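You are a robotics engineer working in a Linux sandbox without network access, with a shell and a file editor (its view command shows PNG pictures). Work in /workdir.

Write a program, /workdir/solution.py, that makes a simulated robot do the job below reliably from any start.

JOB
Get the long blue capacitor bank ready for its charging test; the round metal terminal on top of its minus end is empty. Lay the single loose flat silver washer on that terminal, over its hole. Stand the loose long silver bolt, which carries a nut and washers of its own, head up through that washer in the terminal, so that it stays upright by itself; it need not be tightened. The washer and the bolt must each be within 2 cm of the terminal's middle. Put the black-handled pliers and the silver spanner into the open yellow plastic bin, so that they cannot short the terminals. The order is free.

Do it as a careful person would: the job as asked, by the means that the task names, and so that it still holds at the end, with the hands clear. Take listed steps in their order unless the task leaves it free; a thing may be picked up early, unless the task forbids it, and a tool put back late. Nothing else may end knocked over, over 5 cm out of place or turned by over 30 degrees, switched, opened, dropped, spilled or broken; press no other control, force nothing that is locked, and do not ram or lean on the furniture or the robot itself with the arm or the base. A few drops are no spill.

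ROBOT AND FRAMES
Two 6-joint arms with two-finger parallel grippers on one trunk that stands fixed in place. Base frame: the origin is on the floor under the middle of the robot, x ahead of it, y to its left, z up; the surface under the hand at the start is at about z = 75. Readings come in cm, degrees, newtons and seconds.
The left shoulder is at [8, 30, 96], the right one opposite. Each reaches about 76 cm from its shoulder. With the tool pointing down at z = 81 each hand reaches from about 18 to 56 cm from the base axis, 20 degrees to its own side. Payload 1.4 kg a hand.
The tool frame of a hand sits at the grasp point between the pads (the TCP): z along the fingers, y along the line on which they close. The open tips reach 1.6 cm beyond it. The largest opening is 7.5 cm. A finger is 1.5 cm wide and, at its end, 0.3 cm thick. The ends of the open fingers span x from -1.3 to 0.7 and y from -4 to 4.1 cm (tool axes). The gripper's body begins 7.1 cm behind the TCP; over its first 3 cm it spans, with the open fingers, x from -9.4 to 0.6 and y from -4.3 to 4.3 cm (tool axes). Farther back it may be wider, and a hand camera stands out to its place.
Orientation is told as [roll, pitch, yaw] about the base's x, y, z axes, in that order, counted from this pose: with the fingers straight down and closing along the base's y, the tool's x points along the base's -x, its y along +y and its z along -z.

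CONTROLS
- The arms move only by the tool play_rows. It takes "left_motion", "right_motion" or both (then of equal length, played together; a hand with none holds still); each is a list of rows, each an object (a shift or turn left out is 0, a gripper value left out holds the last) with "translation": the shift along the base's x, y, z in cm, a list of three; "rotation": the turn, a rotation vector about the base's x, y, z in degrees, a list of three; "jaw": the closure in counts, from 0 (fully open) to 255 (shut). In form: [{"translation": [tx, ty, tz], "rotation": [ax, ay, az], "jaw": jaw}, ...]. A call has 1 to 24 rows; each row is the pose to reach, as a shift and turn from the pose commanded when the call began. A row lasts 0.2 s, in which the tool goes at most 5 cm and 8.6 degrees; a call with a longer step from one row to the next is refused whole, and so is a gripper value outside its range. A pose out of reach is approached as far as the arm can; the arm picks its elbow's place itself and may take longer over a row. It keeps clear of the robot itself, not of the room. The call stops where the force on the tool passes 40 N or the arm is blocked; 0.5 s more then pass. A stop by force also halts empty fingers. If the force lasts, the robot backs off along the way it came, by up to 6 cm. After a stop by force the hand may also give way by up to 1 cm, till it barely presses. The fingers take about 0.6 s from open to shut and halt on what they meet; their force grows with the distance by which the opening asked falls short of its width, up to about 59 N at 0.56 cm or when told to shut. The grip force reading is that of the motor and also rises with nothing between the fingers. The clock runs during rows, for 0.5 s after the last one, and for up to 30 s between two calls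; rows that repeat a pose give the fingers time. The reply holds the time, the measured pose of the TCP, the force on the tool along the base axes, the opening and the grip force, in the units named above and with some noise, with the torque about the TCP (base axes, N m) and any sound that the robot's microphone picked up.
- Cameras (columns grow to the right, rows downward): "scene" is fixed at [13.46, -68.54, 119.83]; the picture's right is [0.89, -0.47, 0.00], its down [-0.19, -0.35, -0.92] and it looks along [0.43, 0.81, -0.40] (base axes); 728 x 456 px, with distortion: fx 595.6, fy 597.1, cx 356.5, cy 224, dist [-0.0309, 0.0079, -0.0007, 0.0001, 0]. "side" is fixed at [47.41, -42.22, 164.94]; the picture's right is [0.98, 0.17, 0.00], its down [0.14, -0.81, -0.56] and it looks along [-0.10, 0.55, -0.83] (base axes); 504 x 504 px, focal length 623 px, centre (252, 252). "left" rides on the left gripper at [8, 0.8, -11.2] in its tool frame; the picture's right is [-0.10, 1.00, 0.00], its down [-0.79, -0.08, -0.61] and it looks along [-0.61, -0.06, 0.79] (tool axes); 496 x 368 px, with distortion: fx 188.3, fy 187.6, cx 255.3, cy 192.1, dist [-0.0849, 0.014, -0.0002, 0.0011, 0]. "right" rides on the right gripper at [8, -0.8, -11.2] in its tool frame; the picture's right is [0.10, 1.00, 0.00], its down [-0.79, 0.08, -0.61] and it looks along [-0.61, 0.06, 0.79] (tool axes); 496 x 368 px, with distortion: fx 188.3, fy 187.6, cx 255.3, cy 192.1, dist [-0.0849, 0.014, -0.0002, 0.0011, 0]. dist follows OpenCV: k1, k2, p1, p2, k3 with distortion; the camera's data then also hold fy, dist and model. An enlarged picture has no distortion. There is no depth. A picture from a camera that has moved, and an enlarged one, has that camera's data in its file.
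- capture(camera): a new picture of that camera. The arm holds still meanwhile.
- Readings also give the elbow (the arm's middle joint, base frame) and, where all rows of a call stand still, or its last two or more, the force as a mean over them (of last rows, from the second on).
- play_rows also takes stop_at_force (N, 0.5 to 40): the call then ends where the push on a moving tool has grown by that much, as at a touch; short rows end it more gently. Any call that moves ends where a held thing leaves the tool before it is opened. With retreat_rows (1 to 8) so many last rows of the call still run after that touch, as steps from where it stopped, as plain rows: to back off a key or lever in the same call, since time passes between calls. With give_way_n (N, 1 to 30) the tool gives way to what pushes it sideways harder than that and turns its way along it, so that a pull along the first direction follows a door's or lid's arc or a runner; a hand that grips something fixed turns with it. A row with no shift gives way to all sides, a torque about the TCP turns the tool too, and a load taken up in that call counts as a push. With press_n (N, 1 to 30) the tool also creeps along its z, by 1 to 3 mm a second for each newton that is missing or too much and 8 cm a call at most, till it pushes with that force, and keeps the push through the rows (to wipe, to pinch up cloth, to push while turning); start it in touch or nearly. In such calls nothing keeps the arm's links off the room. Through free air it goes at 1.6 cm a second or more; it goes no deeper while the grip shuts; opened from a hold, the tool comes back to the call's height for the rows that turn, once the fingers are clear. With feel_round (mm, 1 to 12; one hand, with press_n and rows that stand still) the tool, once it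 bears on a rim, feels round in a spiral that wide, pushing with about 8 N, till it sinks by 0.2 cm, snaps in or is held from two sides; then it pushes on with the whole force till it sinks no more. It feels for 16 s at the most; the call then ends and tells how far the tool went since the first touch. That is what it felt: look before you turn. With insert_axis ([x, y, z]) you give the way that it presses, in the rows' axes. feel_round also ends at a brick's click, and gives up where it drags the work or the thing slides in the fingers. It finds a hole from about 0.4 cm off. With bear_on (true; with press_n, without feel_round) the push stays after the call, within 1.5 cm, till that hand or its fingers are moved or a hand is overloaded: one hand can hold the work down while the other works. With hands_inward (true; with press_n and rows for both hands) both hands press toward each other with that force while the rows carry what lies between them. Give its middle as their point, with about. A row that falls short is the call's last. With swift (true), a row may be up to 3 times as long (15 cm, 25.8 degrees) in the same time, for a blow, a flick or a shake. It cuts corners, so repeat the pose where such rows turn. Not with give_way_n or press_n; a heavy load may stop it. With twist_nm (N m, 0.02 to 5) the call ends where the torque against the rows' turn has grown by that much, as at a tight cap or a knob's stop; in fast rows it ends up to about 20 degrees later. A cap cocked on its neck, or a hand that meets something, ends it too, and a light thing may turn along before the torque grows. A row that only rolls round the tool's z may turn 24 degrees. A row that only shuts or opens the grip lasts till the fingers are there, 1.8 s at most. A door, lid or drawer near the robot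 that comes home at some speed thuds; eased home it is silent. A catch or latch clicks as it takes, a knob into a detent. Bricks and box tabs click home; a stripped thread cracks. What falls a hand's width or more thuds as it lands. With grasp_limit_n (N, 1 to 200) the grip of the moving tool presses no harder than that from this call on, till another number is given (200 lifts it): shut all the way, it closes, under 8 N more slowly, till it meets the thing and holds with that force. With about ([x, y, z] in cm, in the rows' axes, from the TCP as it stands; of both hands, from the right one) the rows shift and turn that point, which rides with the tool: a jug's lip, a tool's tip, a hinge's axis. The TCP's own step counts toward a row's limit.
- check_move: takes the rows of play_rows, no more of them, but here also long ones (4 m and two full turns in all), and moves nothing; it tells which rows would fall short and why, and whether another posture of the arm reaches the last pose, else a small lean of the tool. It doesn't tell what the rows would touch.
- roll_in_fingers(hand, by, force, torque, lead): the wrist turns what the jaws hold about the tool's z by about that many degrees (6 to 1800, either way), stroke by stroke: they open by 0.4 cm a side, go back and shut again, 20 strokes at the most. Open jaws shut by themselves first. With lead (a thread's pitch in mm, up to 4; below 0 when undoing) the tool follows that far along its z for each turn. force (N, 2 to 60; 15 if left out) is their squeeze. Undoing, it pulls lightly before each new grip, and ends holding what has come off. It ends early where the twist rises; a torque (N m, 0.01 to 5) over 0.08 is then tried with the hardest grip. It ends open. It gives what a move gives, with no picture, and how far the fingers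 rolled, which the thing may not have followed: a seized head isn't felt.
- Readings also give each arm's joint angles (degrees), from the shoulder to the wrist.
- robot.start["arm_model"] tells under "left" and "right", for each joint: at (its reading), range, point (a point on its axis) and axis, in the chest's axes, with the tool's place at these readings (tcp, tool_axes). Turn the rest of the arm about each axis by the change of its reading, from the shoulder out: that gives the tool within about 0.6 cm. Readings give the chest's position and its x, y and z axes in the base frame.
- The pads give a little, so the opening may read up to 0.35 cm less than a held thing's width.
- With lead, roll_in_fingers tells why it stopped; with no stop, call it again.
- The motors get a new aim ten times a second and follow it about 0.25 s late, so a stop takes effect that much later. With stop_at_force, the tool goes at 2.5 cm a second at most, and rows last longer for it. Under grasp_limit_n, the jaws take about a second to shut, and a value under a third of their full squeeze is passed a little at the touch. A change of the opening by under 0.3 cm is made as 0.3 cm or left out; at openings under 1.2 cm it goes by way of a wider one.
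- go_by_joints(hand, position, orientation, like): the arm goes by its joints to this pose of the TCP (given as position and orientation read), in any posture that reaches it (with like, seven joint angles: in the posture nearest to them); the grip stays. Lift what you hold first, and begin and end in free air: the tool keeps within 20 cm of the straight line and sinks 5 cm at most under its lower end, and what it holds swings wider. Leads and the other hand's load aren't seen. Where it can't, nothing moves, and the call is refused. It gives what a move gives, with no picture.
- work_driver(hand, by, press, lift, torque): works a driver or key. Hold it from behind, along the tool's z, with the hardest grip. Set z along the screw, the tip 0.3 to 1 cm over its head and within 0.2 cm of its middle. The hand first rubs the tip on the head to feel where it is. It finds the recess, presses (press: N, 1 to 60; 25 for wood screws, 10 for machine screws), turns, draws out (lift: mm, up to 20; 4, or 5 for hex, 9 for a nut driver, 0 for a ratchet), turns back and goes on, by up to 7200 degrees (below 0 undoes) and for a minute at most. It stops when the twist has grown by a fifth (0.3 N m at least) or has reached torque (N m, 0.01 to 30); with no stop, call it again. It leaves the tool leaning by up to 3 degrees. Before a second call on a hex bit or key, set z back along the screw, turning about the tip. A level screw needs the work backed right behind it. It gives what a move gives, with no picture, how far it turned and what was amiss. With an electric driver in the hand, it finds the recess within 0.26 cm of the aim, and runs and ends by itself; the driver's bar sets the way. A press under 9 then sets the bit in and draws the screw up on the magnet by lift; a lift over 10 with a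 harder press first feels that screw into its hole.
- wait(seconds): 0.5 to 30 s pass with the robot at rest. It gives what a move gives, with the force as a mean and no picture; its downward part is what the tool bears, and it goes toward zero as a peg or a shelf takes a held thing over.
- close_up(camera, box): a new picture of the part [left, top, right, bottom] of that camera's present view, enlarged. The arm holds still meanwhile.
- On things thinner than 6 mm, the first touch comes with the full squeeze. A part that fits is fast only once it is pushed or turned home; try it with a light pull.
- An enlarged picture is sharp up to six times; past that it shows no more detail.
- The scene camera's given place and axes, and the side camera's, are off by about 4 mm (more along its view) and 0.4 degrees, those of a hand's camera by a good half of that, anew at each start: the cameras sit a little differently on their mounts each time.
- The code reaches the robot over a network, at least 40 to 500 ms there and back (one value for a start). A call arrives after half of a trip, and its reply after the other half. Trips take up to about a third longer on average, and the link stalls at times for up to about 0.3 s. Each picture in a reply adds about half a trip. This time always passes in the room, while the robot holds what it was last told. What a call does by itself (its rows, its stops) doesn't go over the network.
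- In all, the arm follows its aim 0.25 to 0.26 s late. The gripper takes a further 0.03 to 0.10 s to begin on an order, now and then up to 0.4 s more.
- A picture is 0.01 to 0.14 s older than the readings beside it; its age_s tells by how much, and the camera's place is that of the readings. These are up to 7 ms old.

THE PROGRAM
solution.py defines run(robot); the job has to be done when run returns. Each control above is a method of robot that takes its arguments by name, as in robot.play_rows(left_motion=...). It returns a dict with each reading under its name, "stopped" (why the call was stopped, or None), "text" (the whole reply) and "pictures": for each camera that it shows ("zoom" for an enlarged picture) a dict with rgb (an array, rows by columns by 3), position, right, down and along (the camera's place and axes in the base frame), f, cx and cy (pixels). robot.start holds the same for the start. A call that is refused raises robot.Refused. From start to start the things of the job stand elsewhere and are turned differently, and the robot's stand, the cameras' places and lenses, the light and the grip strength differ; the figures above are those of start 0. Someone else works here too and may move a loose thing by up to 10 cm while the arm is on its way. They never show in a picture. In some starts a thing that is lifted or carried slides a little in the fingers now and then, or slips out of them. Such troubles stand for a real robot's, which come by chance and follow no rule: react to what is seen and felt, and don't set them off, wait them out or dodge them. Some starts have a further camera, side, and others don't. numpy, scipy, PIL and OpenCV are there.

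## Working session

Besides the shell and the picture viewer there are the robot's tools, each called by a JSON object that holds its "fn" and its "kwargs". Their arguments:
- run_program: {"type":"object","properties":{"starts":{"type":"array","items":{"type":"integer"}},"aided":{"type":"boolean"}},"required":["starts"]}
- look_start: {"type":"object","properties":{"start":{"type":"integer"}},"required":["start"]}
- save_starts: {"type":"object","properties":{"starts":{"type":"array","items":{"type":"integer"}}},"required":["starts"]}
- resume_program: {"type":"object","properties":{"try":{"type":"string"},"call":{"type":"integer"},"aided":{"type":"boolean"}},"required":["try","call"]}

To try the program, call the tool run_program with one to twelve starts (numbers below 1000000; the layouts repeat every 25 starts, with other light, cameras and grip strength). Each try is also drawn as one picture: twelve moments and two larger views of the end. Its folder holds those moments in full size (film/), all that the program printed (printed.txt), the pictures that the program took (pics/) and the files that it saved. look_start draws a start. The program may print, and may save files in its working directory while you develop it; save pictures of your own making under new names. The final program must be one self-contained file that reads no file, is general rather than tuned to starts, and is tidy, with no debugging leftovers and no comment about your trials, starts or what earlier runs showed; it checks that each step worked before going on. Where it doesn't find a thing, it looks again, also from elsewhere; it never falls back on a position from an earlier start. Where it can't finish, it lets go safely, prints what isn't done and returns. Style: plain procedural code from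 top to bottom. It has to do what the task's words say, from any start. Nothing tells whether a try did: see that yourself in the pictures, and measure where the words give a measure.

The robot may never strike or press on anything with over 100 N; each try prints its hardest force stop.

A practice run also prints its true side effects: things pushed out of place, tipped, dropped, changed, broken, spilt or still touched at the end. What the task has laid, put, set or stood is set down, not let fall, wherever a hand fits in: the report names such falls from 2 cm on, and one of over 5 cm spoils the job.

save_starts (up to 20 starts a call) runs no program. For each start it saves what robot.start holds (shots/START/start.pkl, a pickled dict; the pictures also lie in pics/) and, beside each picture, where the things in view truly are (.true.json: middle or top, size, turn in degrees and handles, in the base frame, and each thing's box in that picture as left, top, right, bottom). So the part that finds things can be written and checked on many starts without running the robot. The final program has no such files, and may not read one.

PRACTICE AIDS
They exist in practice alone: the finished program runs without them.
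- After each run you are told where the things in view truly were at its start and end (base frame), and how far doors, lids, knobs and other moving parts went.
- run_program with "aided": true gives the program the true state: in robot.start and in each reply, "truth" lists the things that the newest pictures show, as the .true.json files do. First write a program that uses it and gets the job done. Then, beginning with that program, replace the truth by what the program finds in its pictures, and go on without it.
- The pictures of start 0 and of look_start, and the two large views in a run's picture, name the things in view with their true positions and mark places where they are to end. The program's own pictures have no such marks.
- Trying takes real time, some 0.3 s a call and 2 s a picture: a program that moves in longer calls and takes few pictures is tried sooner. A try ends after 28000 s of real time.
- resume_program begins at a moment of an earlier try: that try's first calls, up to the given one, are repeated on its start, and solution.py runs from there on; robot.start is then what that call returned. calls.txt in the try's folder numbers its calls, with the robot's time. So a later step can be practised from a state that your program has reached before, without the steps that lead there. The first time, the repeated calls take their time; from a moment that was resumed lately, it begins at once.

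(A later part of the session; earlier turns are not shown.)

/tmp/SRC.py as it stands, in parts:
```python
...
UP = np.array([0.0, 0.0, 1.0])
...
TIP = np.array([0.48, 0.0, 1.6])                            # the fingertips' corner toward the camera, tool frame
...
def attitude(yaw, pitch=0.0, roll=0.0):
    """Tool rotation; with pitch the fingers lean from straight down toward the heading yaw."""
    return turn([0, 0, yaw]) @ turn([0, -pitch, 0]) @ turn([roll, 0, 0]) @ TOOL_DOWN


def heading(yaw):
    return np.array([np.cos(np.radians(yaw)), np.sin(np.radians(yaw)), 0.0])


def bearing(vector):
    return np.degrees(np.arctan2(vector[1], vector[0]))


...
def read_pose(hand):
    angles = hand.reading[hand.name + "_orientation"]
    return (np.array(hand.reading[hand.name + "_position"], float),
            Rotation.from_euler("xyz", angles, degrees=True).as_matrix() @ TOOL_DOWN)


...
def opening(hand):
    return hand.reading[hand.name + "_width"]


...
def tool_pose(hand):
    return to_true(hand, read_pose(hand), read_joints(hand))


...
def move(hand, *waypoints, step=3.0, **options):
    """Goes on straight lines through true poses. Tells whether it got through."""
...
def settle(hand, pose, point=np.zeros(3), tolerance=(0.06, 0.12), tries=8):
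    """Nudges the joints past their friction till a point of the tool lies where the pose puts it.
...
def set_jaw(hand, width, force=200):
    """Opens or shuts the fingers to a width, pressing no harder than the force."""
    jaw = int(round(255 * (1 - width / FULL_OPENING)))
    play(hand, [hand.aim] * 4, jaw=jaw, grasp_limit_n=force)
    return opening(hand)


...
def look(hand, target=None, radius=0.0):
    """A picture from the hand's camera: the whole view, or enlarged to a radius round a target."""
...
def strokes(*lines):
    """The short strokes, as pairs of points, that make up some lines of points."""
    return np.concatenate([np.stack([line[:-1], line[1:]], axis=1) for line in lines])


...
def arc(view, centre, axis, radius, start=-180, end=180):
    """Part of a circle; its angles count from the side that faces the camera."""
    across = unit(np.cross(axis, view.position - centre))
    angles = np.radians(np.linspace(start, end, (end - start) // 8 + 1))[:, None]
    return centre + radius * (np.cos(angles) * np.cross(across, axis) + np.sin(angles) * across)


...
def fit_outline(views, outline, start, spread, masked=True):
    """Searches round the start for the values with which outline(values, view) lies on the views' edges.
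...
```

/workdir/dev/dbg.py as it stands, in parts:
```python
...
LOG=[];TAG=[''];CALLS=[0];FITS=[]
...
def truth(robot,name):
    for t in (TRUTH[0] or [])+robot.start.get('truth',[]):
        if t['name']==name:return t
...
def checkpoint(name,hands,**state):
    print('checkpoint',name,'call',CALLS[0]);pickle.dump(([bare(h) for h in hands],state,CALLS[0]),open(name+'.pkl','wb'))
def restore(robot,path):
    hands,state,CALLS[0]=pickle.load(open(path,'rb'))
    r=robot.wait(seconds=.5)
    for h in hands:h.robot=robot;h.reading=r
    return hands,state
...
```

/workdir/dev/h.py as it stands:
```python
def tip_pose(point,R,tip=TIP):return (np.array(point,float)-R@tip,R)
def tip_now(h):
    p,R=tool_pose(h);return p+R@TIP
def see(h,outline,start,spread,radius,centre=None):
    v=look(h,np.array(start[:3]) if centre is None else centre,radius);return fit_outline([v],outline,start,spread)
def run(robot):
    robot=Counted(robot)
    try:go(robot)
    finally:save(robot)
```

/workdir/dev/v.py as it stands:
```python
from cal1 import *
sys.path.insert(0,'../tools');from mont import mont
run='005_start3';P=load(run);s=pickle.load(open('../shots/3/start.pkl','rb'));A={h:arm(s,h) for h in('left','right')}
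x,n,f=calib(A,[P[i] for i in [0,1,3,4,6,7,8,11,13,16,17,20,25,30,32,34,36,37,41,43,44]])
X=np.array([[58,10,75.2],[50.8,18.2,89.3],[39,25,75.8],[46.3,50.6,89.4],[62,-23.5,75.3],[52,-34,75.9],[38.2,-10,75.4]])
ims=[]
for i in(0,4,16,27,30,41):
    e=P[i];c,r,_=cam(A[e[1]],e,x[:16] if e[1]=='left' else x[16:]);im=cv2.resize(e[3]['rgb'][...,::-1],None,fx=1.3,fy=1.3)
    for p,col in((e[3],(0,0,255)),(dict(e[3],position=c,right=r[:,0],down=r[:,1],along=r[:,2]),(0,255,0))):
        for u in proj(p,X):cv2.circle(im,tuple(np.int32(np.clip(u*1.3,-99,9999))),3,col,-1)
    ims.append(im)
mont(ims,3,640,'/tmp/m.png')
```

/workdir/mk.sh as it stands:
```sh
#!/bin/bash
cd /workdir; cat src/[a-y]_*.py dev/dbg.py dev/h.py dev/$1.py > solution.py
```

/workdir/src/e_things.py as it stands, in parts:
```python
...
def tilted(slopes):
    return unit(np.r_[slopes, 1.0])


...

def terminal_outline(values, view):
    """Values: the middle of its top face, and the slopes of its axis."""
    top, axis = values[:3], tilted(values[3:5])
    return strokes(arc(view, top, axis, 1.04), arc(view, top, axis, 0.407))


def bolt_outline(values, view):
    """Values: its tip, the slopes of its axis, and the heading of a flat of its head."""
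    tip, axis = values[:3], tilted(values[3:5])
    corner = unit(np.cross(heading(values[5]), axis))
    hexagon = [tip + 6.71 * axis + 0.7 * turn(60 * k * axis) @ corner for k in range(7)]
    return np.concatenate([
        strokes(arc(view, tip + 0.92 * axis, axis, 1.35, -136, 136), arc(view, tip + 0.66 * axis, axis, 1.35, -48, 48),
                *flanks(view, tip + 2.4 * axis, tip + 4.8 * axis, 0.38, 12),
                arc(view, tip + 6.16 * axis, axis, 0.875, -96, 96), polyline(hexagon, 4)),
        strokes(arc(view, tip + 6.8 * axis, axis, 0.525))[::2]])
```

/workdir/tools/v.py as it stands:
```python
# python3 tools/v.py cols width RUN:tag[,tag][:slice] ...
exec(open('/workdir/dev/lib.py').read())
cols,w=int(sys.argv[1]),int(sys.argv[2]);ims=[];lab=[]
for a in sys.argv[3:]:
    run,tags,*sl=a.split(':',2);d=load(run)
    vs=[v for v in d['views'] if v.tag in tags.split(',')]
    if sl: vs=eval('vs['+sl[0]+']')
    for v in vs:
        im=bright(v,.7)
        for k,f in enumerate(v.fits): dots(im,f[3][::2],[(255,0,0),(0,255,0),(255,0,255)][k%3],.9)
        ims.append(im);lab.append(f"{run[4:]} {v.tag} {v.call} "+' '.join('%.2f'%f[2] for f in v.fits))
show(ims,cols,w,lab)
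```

```bash
cd /workdir && python3 - <<'E'
import re
s=open('src/e_things.py').read()
old=s[s.index('def terminal_outline'):s.index('def bolt_outline')]
new='''def terminal_outline(values, view):
    """Values: the middle of its top face, and the slopes of its axis."""
    top, axis = values[:3], tilted(values[3:5])
    return strokes(arc(view, top, axis, 1.033, -96, 96), arc(view, top, axis, 1.04, 96, 264),
                   arc(view, top - 0.062 * axis, axis, 1.101, -96, 96),
                   arc(view, top, axis, 0.41, -88, 88), arc(view, top, axis, 0.4, 92, 268))


'''
open('src/e_things.py','w').write(s.replace(old,new))
E
ls /tmp/*.pkl; cat dev/recal.py; cat runs/012_start1/printed.txt; cat runs/012_start3/printed.txt; cat layouts.py | head -30
```

```text
/tmp/007_start1.pkl
/tmp/007_start5.pkl
/tmp/007_start6.pkl
/tmp/008_start11.pkl
/tmp/008_start14.pkl
/tmp/008_start17.pkl
/tmp/008_start3.pkl
/tmp/008_start8.pkl
exec(open('/workdir/dev/lib.py').read())
import time
for r in RUNS:
    d=load(r);t=time.time()
    for n,h in d['hands'].items():
        h.mount_shift=np.zeros(3);h.mount_turn=np.eye(3)
        vs=[v for v in tagged(d,'tips') if v.hand.name==n][:1]
        for v in vs: place_view(v)
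        h.mount_shift,q=fit_outline(vs,fingertip_outline,[0,0,0],[.25]*3,False)
    for v in d['views']:
        if v.hand: place_view(v)
    hs=[d['hands']['left'],d['hands']['right']]
    print(r,calibrate(hs,tagged(d,'survey')),round(time.time()-t))
    for v in d['views']:
        if v.hand: place_view(v)
    for h in hs:print('  ',h.offsets,h.sag,h.mount_shift,turn_vector(h.mount_turn),h.base_shift+pose_error(h,h.home)[0]-h.base_shift)
    pickle.dump(d,open(f'/tmp/{r}.pkl','wb'))
[764] [ 0.02 -0.34 -0.18  2.43 -1.96 -2.44] [0.   0.49 1.01 2.63 1.81 0.  ] [ 0.45 -0.05 -0.65]
pitch 11
term [-0.18  0.28  0.13] [0.03 0.  ] 0.5734663524154396
washer [-0.07 -0.01 -0.33] 0.4299689768634044
2 left [ 0.17 -0.02  0.15] washer [-0.07 -0.04 -0.1 ] 0.67 tip-w [-0.41  0.09  1.63]
0.2 left [0.01 0.13 0.01] washer [-0.11 -0.03 -0.03] 0.65 tip-w [-0.23 -0.08  0.1 ]
down 0.63 tip-w [ 0.01 -0.25 -0.17] [0.2, -0.5, 6.0]
width 2.28 2.28 7.5
washer [-0.18 -0.3  -0.14] [ 0.02 -0.01] 0.62 tip-w [ 0.14 -0.02 -0.19]
[ 0.58 -0.    1.38]
held [ 0.51 -0.04  1.41] [ 0.03 -0.01] 0.6686124742715925 2.28
3 [0.08 0.01 0.13] term [-0.27  0.01  0.36] 0.49 held [0.56 0.01 1.42] [ 0.03 -0.01] 0.63
1.8 [ 0.09 -0.03  0.04] term [-0.37  0.06  0.46] 0.3 held [0.54 0.01 1.44] [ 0.03 -0.01] 0.58
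0.3 [-0.01  0.    0.08]
0.05 [ 0.02 -0.03  0.01]
laid [-0.16  0.    0.03] [0.02 0.01] 0.5641103733851419
laid [-0.12 -0.03  0.01] [0.01 0.02] 0.5394661194126777
checkpoint laid call 100
pitch 11
bolt [-0.3   0.03  0.1 ] [ 0.01  0.01 22.76] 0.5411112981098597
yaw -67.235290261436
9 [ 0.11 -0.05  0.09] bolt [-0.25  0.02  0.13] [ 0.01  0.01 25.98] 0.53 tip-head [-0.26  0.4   2.68]
7.4 [ 0.02 -0.05 -0.03] bolt [-0.26 -0.03  0.11] [ 0.01  0.01 25.24] 0.55 tip-head [-0.16  0.48  1.23]
6.35 [ 0.01 -0.    0.04] bolt [-0.25 -0.08  0.11] [ 0.01  0.01 26.56] 0.58 tip-head [-0.17  0.43  0.11]
checkpoint at_bolt call 119
width 1.97 1.26 1.16 58.6
bolt [-0.24 -0.1   0.05] [ 0.01  0.   26.26] 0.59 tip-head [-0.16  0.5   0.17]
   call 125 play_rows stopped: stopped in row 4 (left hand): the held thing left the tool; the commanded pose is now the measured one
held [ 1.83 -0.18  7.94] [-0.22  0.11 -0.97] [0.12 0.01] 0.11 0.0
held [ 1.61 -0.81  7.79] [-0.23  0.14 -0.96] [0.06 0.14] 0.05 0.0
checkpoint hover call 131
[817] [ 0.01 -0.4  -0.16 -5.59 -1.34  0.34] [0.   0.46 0.53 1.69 1.78 0.  ] [0.1  0.14 0.16]
pitch 26
term [0.06 0.19 0.03] [0.01 0.01] 0.6889060293744937
washer [ 0.52 -0.32  0.18] 0.46815695804990126
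2 left [ 0.01 -0.02  0.1 ] washer [ 0.39 -0.3   0.05] 0.66 tip-w [-0.13  0.04  2.02]
0.2 left [-0.01  0.03 -0.03] washer [ 0.34 -0.26  0.05] 0.69 tip-w [-0.19  0.01  0.21]
down 0.7 tip-w [ 0.07 -0.14 -0.14] [-0.6, -0.5, 5.6]
width 2.26 2.26 10.7
washer [ 0.53 -0.57  0.02] [0. 0.] 0.7 tip-w [ 0.14 -0.03 -0.16]
[0.53 0.   1.39]
held [ 0.55 -0.01  1.43] [ 0.04 -0.01] 0.6567247523000946 2.26
3 [-0.01 -0.04  0.17] term [-0.57  0.13  0.45] 0.58 held [0.5  0.01 1.48] [ 0.01 -0.  ] 0.7
1.8 [0.05 0.02 0.14] term [-0.14  0.01  0.04] 0.56 held [0.48 0.01 1.52] [ 0.02 -0.  ] 0.68
0.3 [ 0.02  0.03 -0.11]
0.05 [-0.03  0.02 -0.03]
laid [0.16 0.1  0.12] [ 0.03 -0.02] 0.15429893345852025
laid [0.26 0.02 0.27] [-0.   -0.05] 0.16276412862398765
checkpoint laid call 90
pitch 23
bolt [-0.14 -0.06  0.18] [ 0.01  0.01 24.21] 0.5886160682256889
yaw -65.78525240851047
9 [ 0.04 -0.04  0.07] bolt [-0.08 -0.06  0.21] [ 0.    0.02 24.75] 0.54 tip-head [-0.23  0.4   2.7 ]
7.4 [-0.04 -0.01 -0.05] bolt [-0.1  -0.12  0.23] [ 0.01  0.02 23.78] 0.54 tip-head [-0.11  0.46  1.22]
6.35 [ 0.03 -0.04  0.04] bolt [-0.09 -0.16  0.2 ] [ 0.01  0.02 23.01] 0.49 tip-head [-0.21  0.45  0.14]
checkpoint at_bolt call 110
width 1.95 1.24 1.15 58.9
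bolt [-0.07 -0.18  0.15] [ 0.    0.03 22.44] 0.54 tip-head [-0.21  0.43  0.2 ]
held [ 2.39 -0.09  7.8 ] [-0.36  0.02 -0.93] [0.02 0.03] 0.51 1.15
held [ 2.42 -0.07  7.85] [-0.38  0.01 -0.92] [-0.02  0.02] 0.59 1.15
checkpoint hover call 121
import json,glob,pickle
for s in range(25):
    T={}
    for f in glob.glob(f'shots/{s}/pics/*.true.json'):
        for t in json.load(open(f))['things']: T[t['name']]=t
    d=pickle.load(open(f'shots/{s}/start.pkl','rb'))
    def g(n):
        t=T.get(n)
        if not t: return '-'
        return '%5.1f %5.1f %4.1f y%4d t%d'%(*t['centre'],t['yaw'],t['tilt'])
    print(s,'side' if 'side' in d['pictures'] else '    ','|W',g('washer'),'|B',g('supercapacitor bank'),'|b',g('minus terminal bolt'),'|P',g('pliers'),'|S',g('spanner'),'|bin',g('parts bin'))
print()
for s in range(25):
    T={}
    for f in glob.glob(f'shots/{s}/pics/*.true.json'):
        for t in json.load(open(f))['things']: T[t['name']]=t
    d=pickle.load(open(f'shots/{s}/start.pkl','rb'))
    print(s,d['left_position'],d['right_position'],d['chest position'],d['pictures']['scene']['position'],d['pictures']['scene']['f'],d['pictures']['left']['f'],d['pictures']['left']['rgb'].shape,[T[n]['size'] for n in ['washer','supercapacitor bank','minus terminal bolt','pliers','spanner','parts bin']], T['washer']['foot_top_z'],len(T))
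```

View /workdir/start0/pics/000_scene.png

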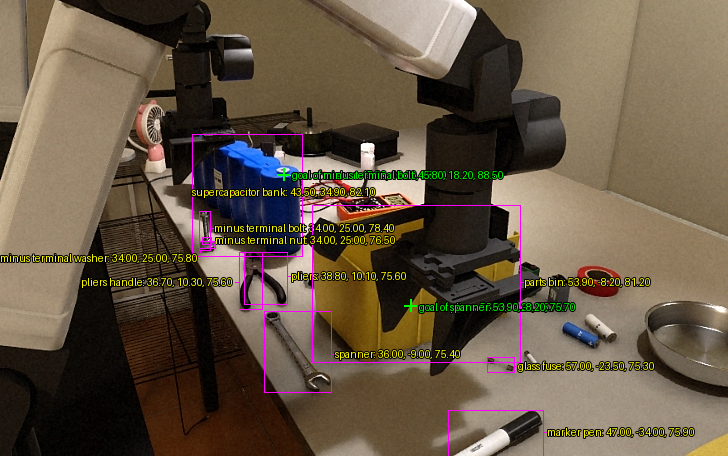

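View /workdir/start0/pics/000_side.png

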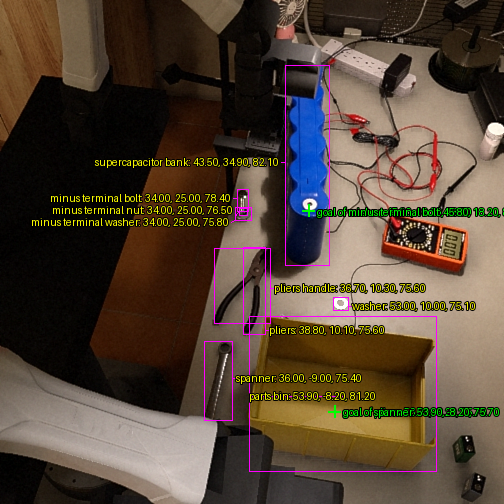

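```bash
cd /workdir && cat > dev/e8.py <<'E'
def go(robot):
    (L,),S=restore(robot,'/workdir/runs/012_start1/at_bolt.pkl');T,w,b,pitch=S['T'],S['w'],S['b'],S['pitch'];B=b[:3].copy();TAG[0]='bolt'
    print('width',set_jaw(L,1.9,5),set_jaw(L,0,5),set_jaw(L,0,25),L.reading['left_gripper_force'])
    b,q=see(L,bolt_outline,b,[.15,.15,.15,.03,.03,4],3.5,b[:3]+4*UP);print('bolt',b[:3]-B,b[3:],round(q,2),'tip-head',tip_now(L)-b[:3]-6.2*tilted(b[3:5]))
    def in_hand(held):
        v=look(L,tool_pose(L)[0]-3.5*UP,4.5);p,Q=v.tool;a=Q@held[1]
        b,q=fit_outline([v],bolt_outline,np.r_[p+Q@held[0],a[:2]/a[2],bearing(-Q[:,0])+30],[.2,.2,.15,.03,.03,4])
        held=(Q.T@(b[:3]-p),Q.T@tilted(b[3:5]));print('held',*held,b[3:5],round(q,2),opening(L));return held
    p,Q=tool_pose(L);held=(Q.T@(b[:3]-p),Q.T@tilted(b[3:5]))
    move(L,(p+3*UP,Q),step=1);print(L.reading['text']);held=in_hand(held)
    if opening(L)<.5:return
    move(L,tip_pose(np.r_[B[:2],T[2]+10],attitude(-30,pitch)),tip_pose(T+2.8*UP,attitude(-10,pitch),held[0]));held=in_hand(held)
    checkpoint('hover',[L],T=T,w=w,held=held,pitch=pitch)
E
./mk.sh e8
```

```text
(no output)
```

{"fn": "resume_program", "kwargs": {"try": "012_start1", "call": 119, "aided": true}}

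```text
start 1: the program ran to its end; ended at 152 s after 9 calls; force stops 0; side effects: none; picture: runs/013_start1/film.png
truly, at the start (base frame, cm): washer middle [48.0, 5.0, 75.1], turned -90.0 degrees; supercapacitor bank middle [38.5, 29.9, 82.1], turned -82.0 degrees; minus terminal bolt middle [29.0, 20.0, 78.4], turned -90.0 degrees; pliers middle [33.8, 5.1, 75.6], turned 81.0 degrees; parts bin middle [48.0, -17.0, 81.2], turned -90.0 degrees; spanner middle [28.6, -18.1, 75.4], turned 84.0 degrees; marker pen middle [42.0, -39.0, 75.9], turned 7.0 degrees; minus terminal nut middle [29.0, 20.0, 76.5], turned to 90.0 degrees (shut 0.0, open 12470.0); minus terminal washer middle [29.0, 20.0, 75.8], slid to -0.02 (shut 0.0, open 4.3); plus terminal washer middle [36.3, 45.6, 89.4], slid to -0.0 (shut 0.0, open 2.7); plus spring washer middle [36.3, 45.6, 89.6], slid to 0.03 (shut 0.0, open 2.8); plus terminal nut middle [36.3, 45.6, 90.0], turned to 90.0 degrees (shut 0.0, open 7862.0); plus terminal bolt middle [36.3, 45.6, 91.1], turned -82.0 degrees; glass fuse middle [52.0, -28.5, 75.3], turned -65.0 degrees; pen middle [40.0, -46.0, 75.5], turned -6.0 degrees; ceramic fuse middle [56.0, -29.7, 75.3], turned -105.0 degrees
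truly, at the end (base frame, cm): washer middle [40.5, 13.4, 89.4], turned -90.0 degrees; supercapacitor bank middle [38.5, 29.9, 82.1], turned -82.0 degrees; minus terminal bolt middle [28.6, 20.3, 78.4], turned -91.0 degrees; pliers middle [33.8, 5.1, 75.6], turned 81.0 degrees; parts bin middle [48.0, -17.0, 81.2], turned -90.0 degrees; spanner middle [28.6, -18.1, 75.4], turned 84.0 degrees; minus terminal nut middle [28.6, 20.3, 76.5], turned to 90.0 degrees (shut 0.0, open 12470.0); minus spring washer middle [28.6, 20.3, 76.1], slid to 0.03 (shut 0.0, open 4.4); minus terminal washer middle [28.6, 20.3, 75.8], slid to -0.02 (shut 0.0, open 4.3); marker pen middle [42.0, -39.0, 75.9], turned 7.0 degrees; glass fuse middle [52.0, -28.5, 75.3], turned -65.0 degrees; pliers handle middle [31.7, 5.3, 75.6], turned to 5.0 degrees (shut 0.0, open 34.0); pen middle [40.0, -46.0, 75.5], turned -6.0 degrees; ceramic fuse middle [56.0, -29.7, 75.3], turned -105.0 degrees; adapter minus wire middle [48.0, 31.6, 75.2]; black meter lead middle [51.6, 27.2, 76.2]
truly, parts that move: minus terminal nut turns from 0 (shut) to 12470 (open) degrees: 90 at the start, 90 to 90 on the way, 90 at the end; minus terminal washer slides from 0 (shut) to 43 (open) mm: -0.2 at the start, -0.2 to -0.2 on the way, -0.2 at the end; plus terminal washer slides from 0 (shut) to 27 (open) mm: -0 at the start, -0 to -0 on the way, -0 at the end; plus spring washer slides from 0 (shut) to 28 (open) mm: 0.3 at the start, 0.3 to 0.3 on the way, 0.3 at the end; plus terminal nut turns from 0 (shut) to 7862 (open) degrees: 90 at the start, 90 to 90 on the way, 90 at the end; pliers handle turns from 0 (shut) to 34 (open) degrees: 5 at the start, 5 to 5 on the way, 5 at the end; black alligator clip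 lever turns from 0 (shut) to 38 (open) degrees: -0 at the start, -0 to -0 on the way, -0 at the end; multimeter range dial turns from 0 (shut) to 180 (open) degrees: 54 at the start, 54 to 54 on the way, 54 at the end
width 1.97 1.26 1.22 21.6
bolt [ 0.02 -0.02 -0.05] [ 0.01  0.   26.59] 0.58 tip-head [-0.14  0.54  0.16]
   call 126 play_rows stopped: stopped in row 4 (left hand): the held thing left the tool; the commanded pose is now the measured one
t: 150.4
left_position: [28.61, 19.85, 86.07]
left_orientation: [2.6, -11.5, -65.0]
left_ft_force: [-0.1, 0.3, 0.1]
left_wrist_torque: [-0.01, 0.02, 0.0]
left_width: 0.0
left_gripper_force: 45.8
left_joint angles: [27.0, -1.2, 0.0, 133.1, 37.5, 85.0, -37.3]
left_elbow: [7.3, 29.29, 122.38]
right_position: [39.77, -30.19, 88.49]
right_orientation: [-0.2, -0.2, 0.1]
right_ft_force: [-0.3, -0.1, 0.0]
right_wrist_torque: [0.03, -0.03, -0.01]
right_width: 7.51
right_gripper_force: 0.1
right_joint angles: [-0.2, 26.7, 0.0, 93.2, 59.9, 90.2, -0.3]
right_elbow: [19.89, -30.01, 119.61]
left joints allow a turn about the tool's z of: [80.0, -170.0]
chest position: [0.02, -0.01, 96.01]
chest axes: [[1.0, 0.0, 0.0], [0.0, 1.0, 0.0], [0.0, 0.0, 1.0]]
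stopped in row 4 (left hand): the held thing left the tool; the commanded pose is now the measured one
held [1.92 0.03 8.05] [-0.21  0.09 -0.97] [0.1  0.01] 0.05 0.0
```

```bash
cd /workdir && cat > dev/e8.py <<'E'
def go(robot):
    (L,),S=restore(robot,'/workdir/runs/012_start1/at_bolt.pkl');T,w,b,pitch=S['T'],S['w'],S['b'],S['pitch'];B=b[:3].copy();TAG[0]='bolt'
    def in_hand(held):
        v=look(L,tool_pose(L)[0]-3.5*UP,4.5);p,Q=v.tool;a=Q@held[1]
        b,q=fit_outline([v],bolt_outline,np.r_[p+Q@held[0],a[:2]/a[2],bearing(-Q[:,0])+30],[.2,.2,.15,.03,.03,4])
        held=(Q.T@(b[:3]-p),Q.T@tilted(b[3:5]));print('held',*held,b[3:5],round(q,2),opening(L));return held
    for attempt in range(3):
        print('width',set_jaw(L,1.9,5),set_jaw(L,0,5),set_jaw(L,0,25),L.reading['left_gripper_force'])
        b,q=see(L,bolt_outline,b,[.15,.15,.15,.03,.03,4],3.5,b[:3]+4*UP);print('bolt',b[:3]-B,b[3:],round(q,2),'tip-head',tip_now(L)-b[:3]-6.2*tilted(b[3:5]))
        p,Q=tool_pose(L);held=(Q.T@(b[:3]-p),Q.T@tilted(b[3:5]))
        for k in range(1,9):
            ok=move(L,(p+.5*k*UP,Q),step=1);print(k,ok,tool_pose(L)[0]-p,opening(L),L.reading['left_gripper_force'],truth(robot,'minus terminal bolt')['centre'])
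            if not ok:break
        held=in_hand(held)
        if opening(L)>.5:break
        set_jaw(L,3.3)
        b,q=see(L,bolt_outline,b,[.4,.4,.15,.01,.01,10],3.5,b[:3]+4*UP)
        yaw=(b[5]+30+80)%60-80;print('yaw',yaw);Rb=attitude(yaw,pitch)
        for d in(7.4,6.35):
            goal=tip_pose(b[:3]+d*tilted(b[3:5])-.4*heading(yaw),Rb);move(L,goal,step=1);left=settle(L,goal,TIP,tries=2 if d>8 else 6)
            b,q=see(L,bolt_outline,b,[.15,.15,.15,.01,.01,4],3.5,b[:3]+4*UP);print(d,left,'bolt',b[:3]-B,b[3:],round(q,2),'tip-head',tip_now(L)-b[:3]-6.2*tilted(b[3:5]))
    else:return
    move(L,tip_pose(np.r_[B[:2],T[2]+10],attitude(-30,pitch)),tip_pose(T+2.8*UP,attitude(-10,pitch),held[0]));held=in_hand(held)
    checkpoint('hover',[L],T=T,w=w,held=held,pitch=pitch)
E
./mk.sh e8
```

```text
(no output)
```

{"fn": "resume_program", "kwargs": {"try": "012_start1", "call": 119, "aided": true}}

```text
start 1: the program ran to its end; ended at 163 s after 19 calls; force stops 0; side effects: minus bolt is still touched; picture: runs/014_start1/film.png
truly, at the start (base frame, cm): washer middle [48.0, 5.0, 75.1], turned -90.0 degrees; supercapacitor bank middle [38.5, 29.9, 82.1], turned -82.0 degrees; minus terminal bolt middle [29.0, 20.0, 78.4], turned -90.0 degrees; pliers middle [33.8, 5.1, 75.6], turned 81.0 degrees; parts bin middle [48.0, -17.0, 81.2], turned -90.0 degrees; spanner middle [28.6, -18.1, 75.4], turned 84.0 degrees; marker pen middle [42.0, -39.0, 75.9], turned 7.0 degrees; minus terminal nut middle [29.0, 20.0, 76.5], turned to 90.0 degrees (shut 0.0, open 12470.0); minus terminal washer middle [29.0, 20.0, 75.8], slid to -0.02 (shut 0.0, open 4.3); plus terminal washer middle [36.3, 45.6, 89.4], slid to -0.0 (shut 0.0, open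 2.7); plus spring washer middle [36.3, 45.6, 89.6], slid to 0.03 (shut 0.0, open 2.8); plus terminal nut middle [36.3, 45.6, 90.0], turned to 90.0 degrees (shut 0.0, open 7862.0); plus terminal bolt middle [36.3, 45.6, 91.1], turned -82.0 degrees; glass fuse middle [52.0, -28.5, 75.3], turned -65.0 degrees; pen middle [40.0, -46.0, 75.5], turned -6.0 degrees; ceramic fuse middle [56.0, -29.7, 75.3], turned -105.0 degrees
truly, at the end (base frame, cm): washer middle [40.5, 13.4, 89.4], turned -90.0 degrees; supercapacitor bank middle [38.5, 29.9, 82.1], turned -82.0 degrees; minus terminal bolt middle [40.5, 13.4, 95.7], turned -34.0 degrees; pliers middle [33.8, 5.1, 75.6], turned 81.0 degrees; parts bin middle [48.0, -17.0, 81.2], turned -90.0 degrees; spanner middle [28.6, -18.1, 75.4], turned 84.0 degrees; minus terminal nut middle [40.6, 13.4, 93.8], turned to 90.0 degrees (shut 0.0, open 12470.0); minus spring washer middle [40.6, 13.4, 93.4], slid to 0.03 (shut 0.0, open 4.4); minus terminal washer middle [40.6, 13.4, 93.2], slid to -0.02 (shut 0.0, open 4.3); marker pen middle [42.0, -39.0, 75.9], turned 7.0 degrees; glass fuse middle [52.0, -28.5, 75.3], turned -65.0 degrees; pen middle [40.0, -46.0, 75.5], turned -6.0 degrees; ceramic fuse middle [56.0, -29.7, 75.3], turned -105.0 degrees; black banana plug middle [55.1, 18.2, 78.3], turned -97.0 degrees; red banana plug middle [55.4, 20.1, 78.3], turned -97.0 degrees; pliers handle middle [31.7, 5.3, 75.6], turned to 5.0 degrees (shut 0.0, open 34.0)
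truly, parts that move: minus terminal nut turns from 0 (shut) to 12470 (open) degrees: 90 at the start, 90 to 90 on the way, 90 at the end; minus terminal washer slides from 0 (shut) to 43 (open) mm: -0.2 at the start, -0.2 to -0.2 on the way, -0.2 at the end; plus terminal washer slides from 0 (shut) to 27 (open) mm: -0 at the start, -0 to -0 on the way, -0 at the end; plus spring washer slides from 0 (shut) to 28 (open) mm: 0.3 at the start, 0.3 to 0.3 on the way, 0.3 at the end; plus terminal nut turns from 0 (shut) to 7862 (open) degrees: 90 at the start, 90 to 90 on the way, 90 at the end; minus spring washer slides from 0 (shut) to 44 (open) mm: 0.3 at the start, 0.3 to 0.3 on the way, 0.3 at the end; pliers handle turns from 0 (shut) to 34 (open) degrees: 5 at the start, 5 to 5 on the way, 5 at the end
width 1.97 1.26 1.22 20.8
bolt [ 0.01  0.02 -0.04] [ 0.01  0.   26.61] 0.58 tip-head [-0.13  0.48  0.17]
1 True [-0.37  0.2   0.06] 1.22 21.0 [28.5, 20.2, 78.4]
2 True [-0.36  0.19  0.61] 1.22 21.1 [28.5, 20.2, 79.0]
3 True [-0.27  0.15  1.12] 1.22 21.4 [28.6, 20.1, 79.5]
4 True [-0.32  0.15  1.61] 1.22 21.2 [28.6, 20.2, 80.0]
5 True [-0.28  0.15  2.1 ] 1.22 20.8 [28.6, 20.1, 80.5]
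6 True [-0.3   0.14  2.57] 1.22 20.9 [28.6, 20.1, 80.9]
7 True [-0.31  0.14  3.03] 1.22 20.8 [28.6, 20.2, 81.4]
8 True [-0.33  0.17  3.56] 1.22 21.2 [28.6, 20.2, 81.9]
held [ 1.21 -0.08  7.9 ] [-0.18  0.02 -0.98] [0.02 0.01] 0.55 1.22
held [ 1.2  -0.05  7.98] [-0.19  0.01 -0.98] [-0.    0.01] 0.62 1.22
checkpoint hover call 138
```

```bash
cd /workdir && python3 tools/v.py 3 640 014_start1:bolt 012_start3:bolt:-2:
```

```text
(no output)
```

View /workdir/pics/m.png

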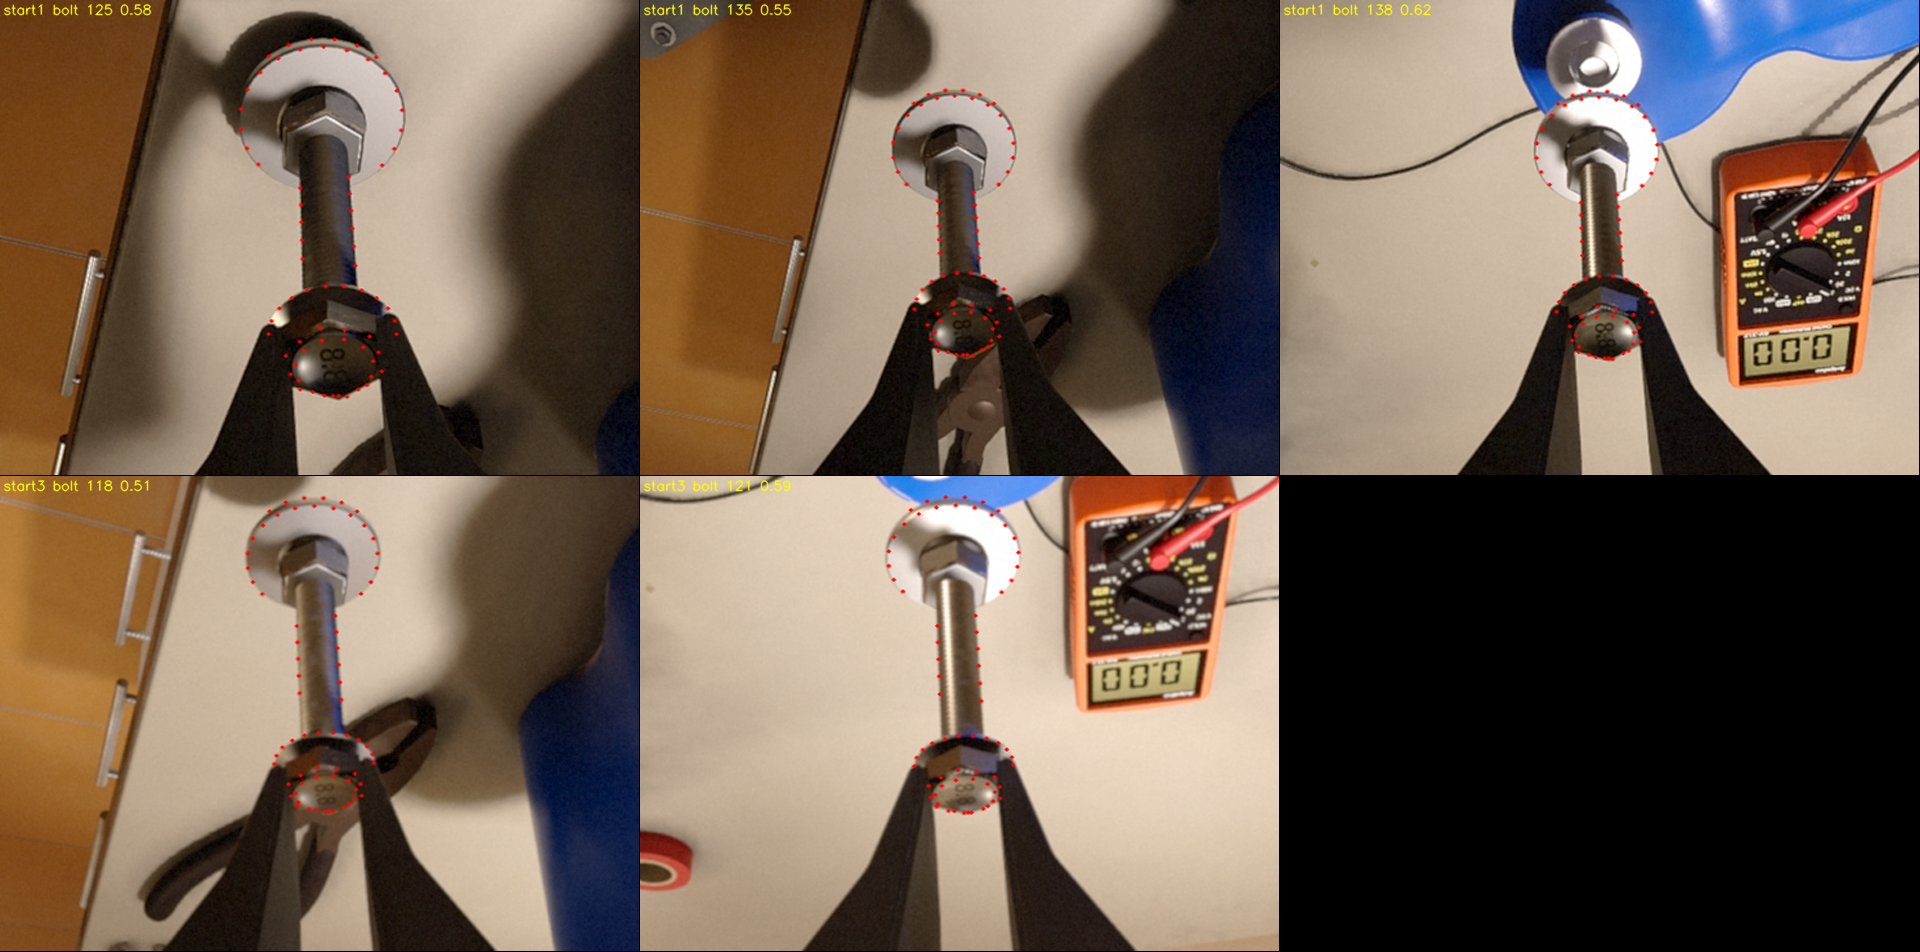

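```bash
cd /workdir && cat > dev/e9.py <<'E'
def go(robot):
    (L,),S=restore(robot,'/workdir/runs/014_start1/hover.pkl');T,w,held,pitch=S['T'],S['w'],S['held'],S['pitch'];TAG[0]='ins'
    def in_hand(held):
        v=look(L,tool_pose(L)[0]-5*UP,5);p,Q=v.tool;a=Q@held[1]
        b,q=fit_outline([v],bolt_outline,np.r_[p+Q@held[0],a[:2]/a[2],bearing(-Q[:,0])+30],[.1,.1,.1,.02,.02,4])
        held=(Q.T@(b[:3]-p),Q.T@tilted(b[3:5]));print('   held',*held,b[3:5],round(q,2),opening(L),'tip-T',b[:3]-T,truth(robot,'minus terminal bolt')['centre'],truth(robot,'minus terminal bolt')['tilt'],truth(robot,'washer')['centre'],truth(robot,'supercapacitor bank')['centre']);return held
    def hole_outline(values,view):
        top=np.r_[values[:2],T[2]]
        return strokes(arc(view,top,UP,.41,-40,40),arc(view,top,UP,.4,92,268))
    w,q=see(L,washer_outline,w,[.1,.1,.1,.01,.01],1.5);print('w',w[:3]-T,q)
    T=T.copy();T[2]=w[2]-.25
    h,q=fit_outline([LOG[-1]],hole_outline,w[:2],[.15,.15]);print('hole-w',h-w[:2],q);T[:2]=h
    R=attitude(-10,pitch)
    for off in([0,0],[.1,0],[0,-.15],[-.15,.1]):
        print('OFF',off)
        goal=tip_pose(T+np.r_[off,.4],R,held[0]);move(L,goal,step=1);print('left',settle(L,goal,held[0],tries=6));held=in_hand(held)
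        L.reading=robot.play_rows(left_motion=[{}]*4,press_n=3,feel_round=3,insert_axis=[0,0,-1]);print(L.reading['text'].split('\n')[0],L.reading['text'].split('chest axes')[1][55:],L.reading['left_ft_force']);L.aim=read_pose(L)
        held=in_hand(held)
        p,Q=tool_pose(L);move(L,(p+1.5*UP,Q),step=.5);held=in_hand(held)
E
./mk.sh e9
```

```text
(no output)
```

{"fn": "resume_program", "kwargs": {"try": "014_start1", "call": 138, "aided": true}}

```text
start 1: the program ran to its end; ended at 279 s after 60 calls; force stops 0; side effects: minus bolt tipped; minus bolt is still touched; picture: runs/015_start1/film.png
truly, at the start (base frame, cm): washer middle [48.0, 5.0, 75.1], turned -90.0 degrees; supercapacitor bank middle [38.5, 29.9, 82.1], turned -82.0 degrees; minus terminal bolt middle [29.0, 20.0, 78.4], turned -90.0 degrees; pliers middle [33.8, 5.1, 75.6], turned 81.0 degrees; parts bin middle [48.0, -17.0, 81.2], turned -90.0 degrees; spanner middle [28.6, -18.1, 75.4], turned 84.0 degrees; marker pen middle [42.0, -39.0, 75.9], turned 7.0 degrees; minus terminal nut middle [29.0, 20.0, 76.5], turned to 90.0 degrees (shut 0.0, open 12470.0); minus terminal washer middle [29.0, 20.0, 75.8], slid to -0.02 (shut 0.0, open 4.3); plus terminal washer middle [36.3, 45.6, 89.4], slid to -0.0 (shut 0.0, open 2.7); plus spring washer middle [36.3, 45.6, 89.6], slid to 0.03 (shut 0.0, open 2.8); plus terminal nut middle [36.3, 45.6, 90.0], turned to 90.0 degrees (shut 0.0, open 7862.0); plus terminal bolt middle [36.3, 45.6, 91.1], turned -82.0 degrees; glass fuse middle [52.0, -28.5, 75.3], turned -65.0 degrees; pen middle [40.0, -46.0, 75.5], turned -6.0 degrees; ceramic fuse middle [56.0, -29.7, 75.3], turned -105.0 degrees
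truly, at the end (base frame, cm): washer middle [38.5, 13.9, 88.9], turned -96.0 degrees; supercapacitor bank middle [38.5, 29.9, 82.1], turned -82.0 degrees; minus terminal bolt middle [39.7, 13.5, 92.6], turned -41.0 degrees; pliers middle [33.8, 5.1, 75.6], turned 81.0 degrees; parts bin middle [48.0, -17.0, 81.2], turned -90.0 degrees; spanner middle [28.6, -18.1, 75.4], turned 84.0 degrees; minus terminal nut middle [38.6, 13.7, 91.1], turned to 90.0 degrees (shut 0.0, open 12470.0); minus spring washer middle [38.3, 13.8, 90.8], slid to 0.03 (shut 0.0, open 4.4); minus terminal washer middle [38.2, 13.8, 90.6], slid to -0.02 (shut 0.0, open 4.3); marker pen middle [42.0, -39.0, 75.9], turned 7.0 degrees; glass fuse middle [52.0, -28.5, 75.3], turned -65.0 degrees; pen middle [40.0, -46.0, 75.5], turned -6.0 degrees; ceramic fuse middle [56.0, -29.7, 75.3], turned -105.0 degrees; black banana plug middle [55.1, 18.2, 78.3], turned -97.0 degrees; red banana plug middle [55.4, 20.1, 78.3], turned -97.0 degrees; pliers handle middle [31.7, 5.3, 75.6], turned to 5.0 degrees (shut 0.0, open 34.0)
truly, parts that move: minus terminal nut turns from 0 (shut) to 12470 (open) degrees: 90 at the start, 90 to 90 on the way, 90 at the end; minus terminal washer slides from 0 (shut) to 43 (open) mm: -0.2 at the start, -0.2 to 0 on the way, -0.2 at the end; plus terminal washer slides from 0 (shut) to 27 (open) mm: -0 at the start, -0 to -0 on the way, -0 at the end; plus spring washer slides from 0 (shut) to 28 (open) mm: 0.3 at the start, 0.3 to 0.3 on the way, 0.3 at the end; plus terminal nut turns from 0 (shut) to 7862 (open) degrees: 90 at the start, 90 to 90 on the way, 90 at the end; pliers handle turns from 0 (shut) to 34 (open) degrees: 5 at the start, 5 to 5 on the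 way, 5 at the end; black alligator clip lever turns from 0 (shut) to 38 (open) degrees: -0 at the start, -0 to -0 on the way, -0 at the end; minus spring washer slides from 0 (shut) to 44 (open) mm: 0.3 at the start, 0.3 to 0.3 on the way, 0.3 at the end
w [-0.12 -0.09 -0.15] 0.4884082906259801
hole-w [ 0.35 -0.09] 0.47036511008375426
OFF [0, 0]
left [0.05 0.02 0.02]
   held [ 1.22 -0.04  7.94] [-0.19  0.01 -0.98] [-0.    0.01] 0.54 1.19 tip-T [-0.06 -0.05  0.42] [40.8, 13.3, 92.9] 1 [40.5, 13.4, 89.4] [38.5, 29.9, 82.1]
t: 189.1 1.0]] [6.2, -2.2, 9.5]
   held [1.5  0.05 7.88] [-0.25 -0.01 -0.97] [-0.    0.01] 0.5 1.19 tip-T [ 0.1  -0.2   0.21] [40.9, 13.2, 92.9] 0 [40.5, 13.4, 89.4] [38.5, 29.9, 82.1]
   held [1.5  0.02 7.69] [-0.23 -0.   -0.97] [ 0.03 -0.01] 0.57 1.19 tip-T [-1.54  0.57  0.44] [39.5, 13.9, 92.9] 1 [39.5, 13.8, 89.3] [38.5, 29.9, 82.1]
OFF [0.1, 0]
left [ 1.66 -0.61  0.71]
   held [ 1.51 -0.01  7.59] [-0.22  0.   -0.98] [ 0.08 -0.03] 0.58 1.19 tip-T [-1.55  0.58 -0.1 ] [39.7, 13.8, 92.3] 5 [39.4, 13.8, 89.5] [38.5, 29.9, 82.1]
t: 221.8 1.0]] [2.1, 0.6, 8.9]
   held [ 1.67 -0.01  7.53] [-0.24  0.01 -0.97] [ 0.08 -0.02] 0.59 1.19 tip-T [-1.63  0.45 -0.18] [39.7, 13.7, 92.2] 5 [39.4, 13.8, 89.5] [38.5, 29.9, 82.1]
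   held [ 1.65 -0.    7.54] [-0.24  0.   -0.97] [ 0.1  -0.04] 0.61 1.19 tip-T [-1.96  0.66 -0.02] [39.4, 13.9, 92.3] 6 [39.3, 13.9, 89.4] [38.5, 29.9, 82.1]
OFF [0, -0.15]
left [ 1.43 -0.52  0.63]
   held [1.81 0.07 7.51] [-0.27 -0.01 -0.96] [ 0.12 -0.04] 0.56 1.19 tip-T [-1.54  0.44 -0.13] [39.8, 13.6, 92.3] 8 [39.3, 13.9, 89.5] [38.5, 29.9, 82.1]
t: 254.4 1.0]] [4.0, -1.8, 10.8]
   held [1.98 0.09 7.44] [-0.29 -0.01 -0.96] [ 0.13 -0.04] 0.57 1.19 tip-T [-1.6   0.38 -0.14] [39.8, 13.6, 92.3] 8 [39.3, 13.8, 89.6] [38.5, 29.9, 82.1]
   held [1.95 0.09 7.49] [-0.29 -0.01 -0.96] [ 0.15 -0.05] 0.55 1.19 tip-T [-1.57  0.37 -0.09] [39.9, 13.5, 92.3] 9 [39.2, 13.8, 89.6] [38.5, 29.9, 82.1]
OFF [-0.15, 0.1]
left [-1.02  0.29  0.71]
   held [ 2.01 -0.02  7.36] [-0.29  0.01 -0.96] [ 0.07 -0.02] 0.25 1.19 tip-T [ 0.74 -0.32 -0.24] [40.8, 13.2, 92.3] 28 [39.4, 13.7, 89.9] [38.5, 29.9, 82.1]
t: 274.0  [4.7, -1.4, 6.5]
   held [ 2.03 -0.06  7.29] [-0.31  0.01 -0.95] [ 0.05 -0.01] 0.2 1.19 tip-T [ 1.77 -0.62 -0.46] [41.3, 13.2, 92.2] 37 [39.4, 13.7, 89.8] [38.5, 29.9, 82.1]
   held [ 2.29 -0.08  7.28] [-0.34  0.01 -0.94] [ 0.14 -0.02] 0.25 1.19 tip-T [-0.18 -0.16 -0.11] [39.7, 13.5, 92.6] 39 [38.5, 13.9, 88.9] [38.5, 29.9, 82.1]
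```

```bash
cd /workdir && python3 tools/v.py 3 640 015_start1:ins::6; cat runs/015_start1/calls.txt | sed -n 136,160p
```

```text
136 161.6 s play_rows
137 162.7 s wait
138 162.9 s close_up
139 164.2 s wait
140 165.3 s wait
141 165.5 s close_up
142 167.3 s play_rows
143 168.6 s play_rows
144 169.8 s play_rows
145 171.0 s wait
146 171.2 s close_up
147 189.1 s play_rows
148 190.2 s wait
149 190.4 s close_up
150 192.1 s play_rows
151 193.2 s wait
152 193.4 s close_up
153 194.9 s play_rows
154 196.2 s play_rows
155 197.4 s play_rows
156 198.7 s play_rows
157 200.0 s play_rows
158 201.4 s play_rows
159 202.9 s play_rows
160 204.1 s wait
```

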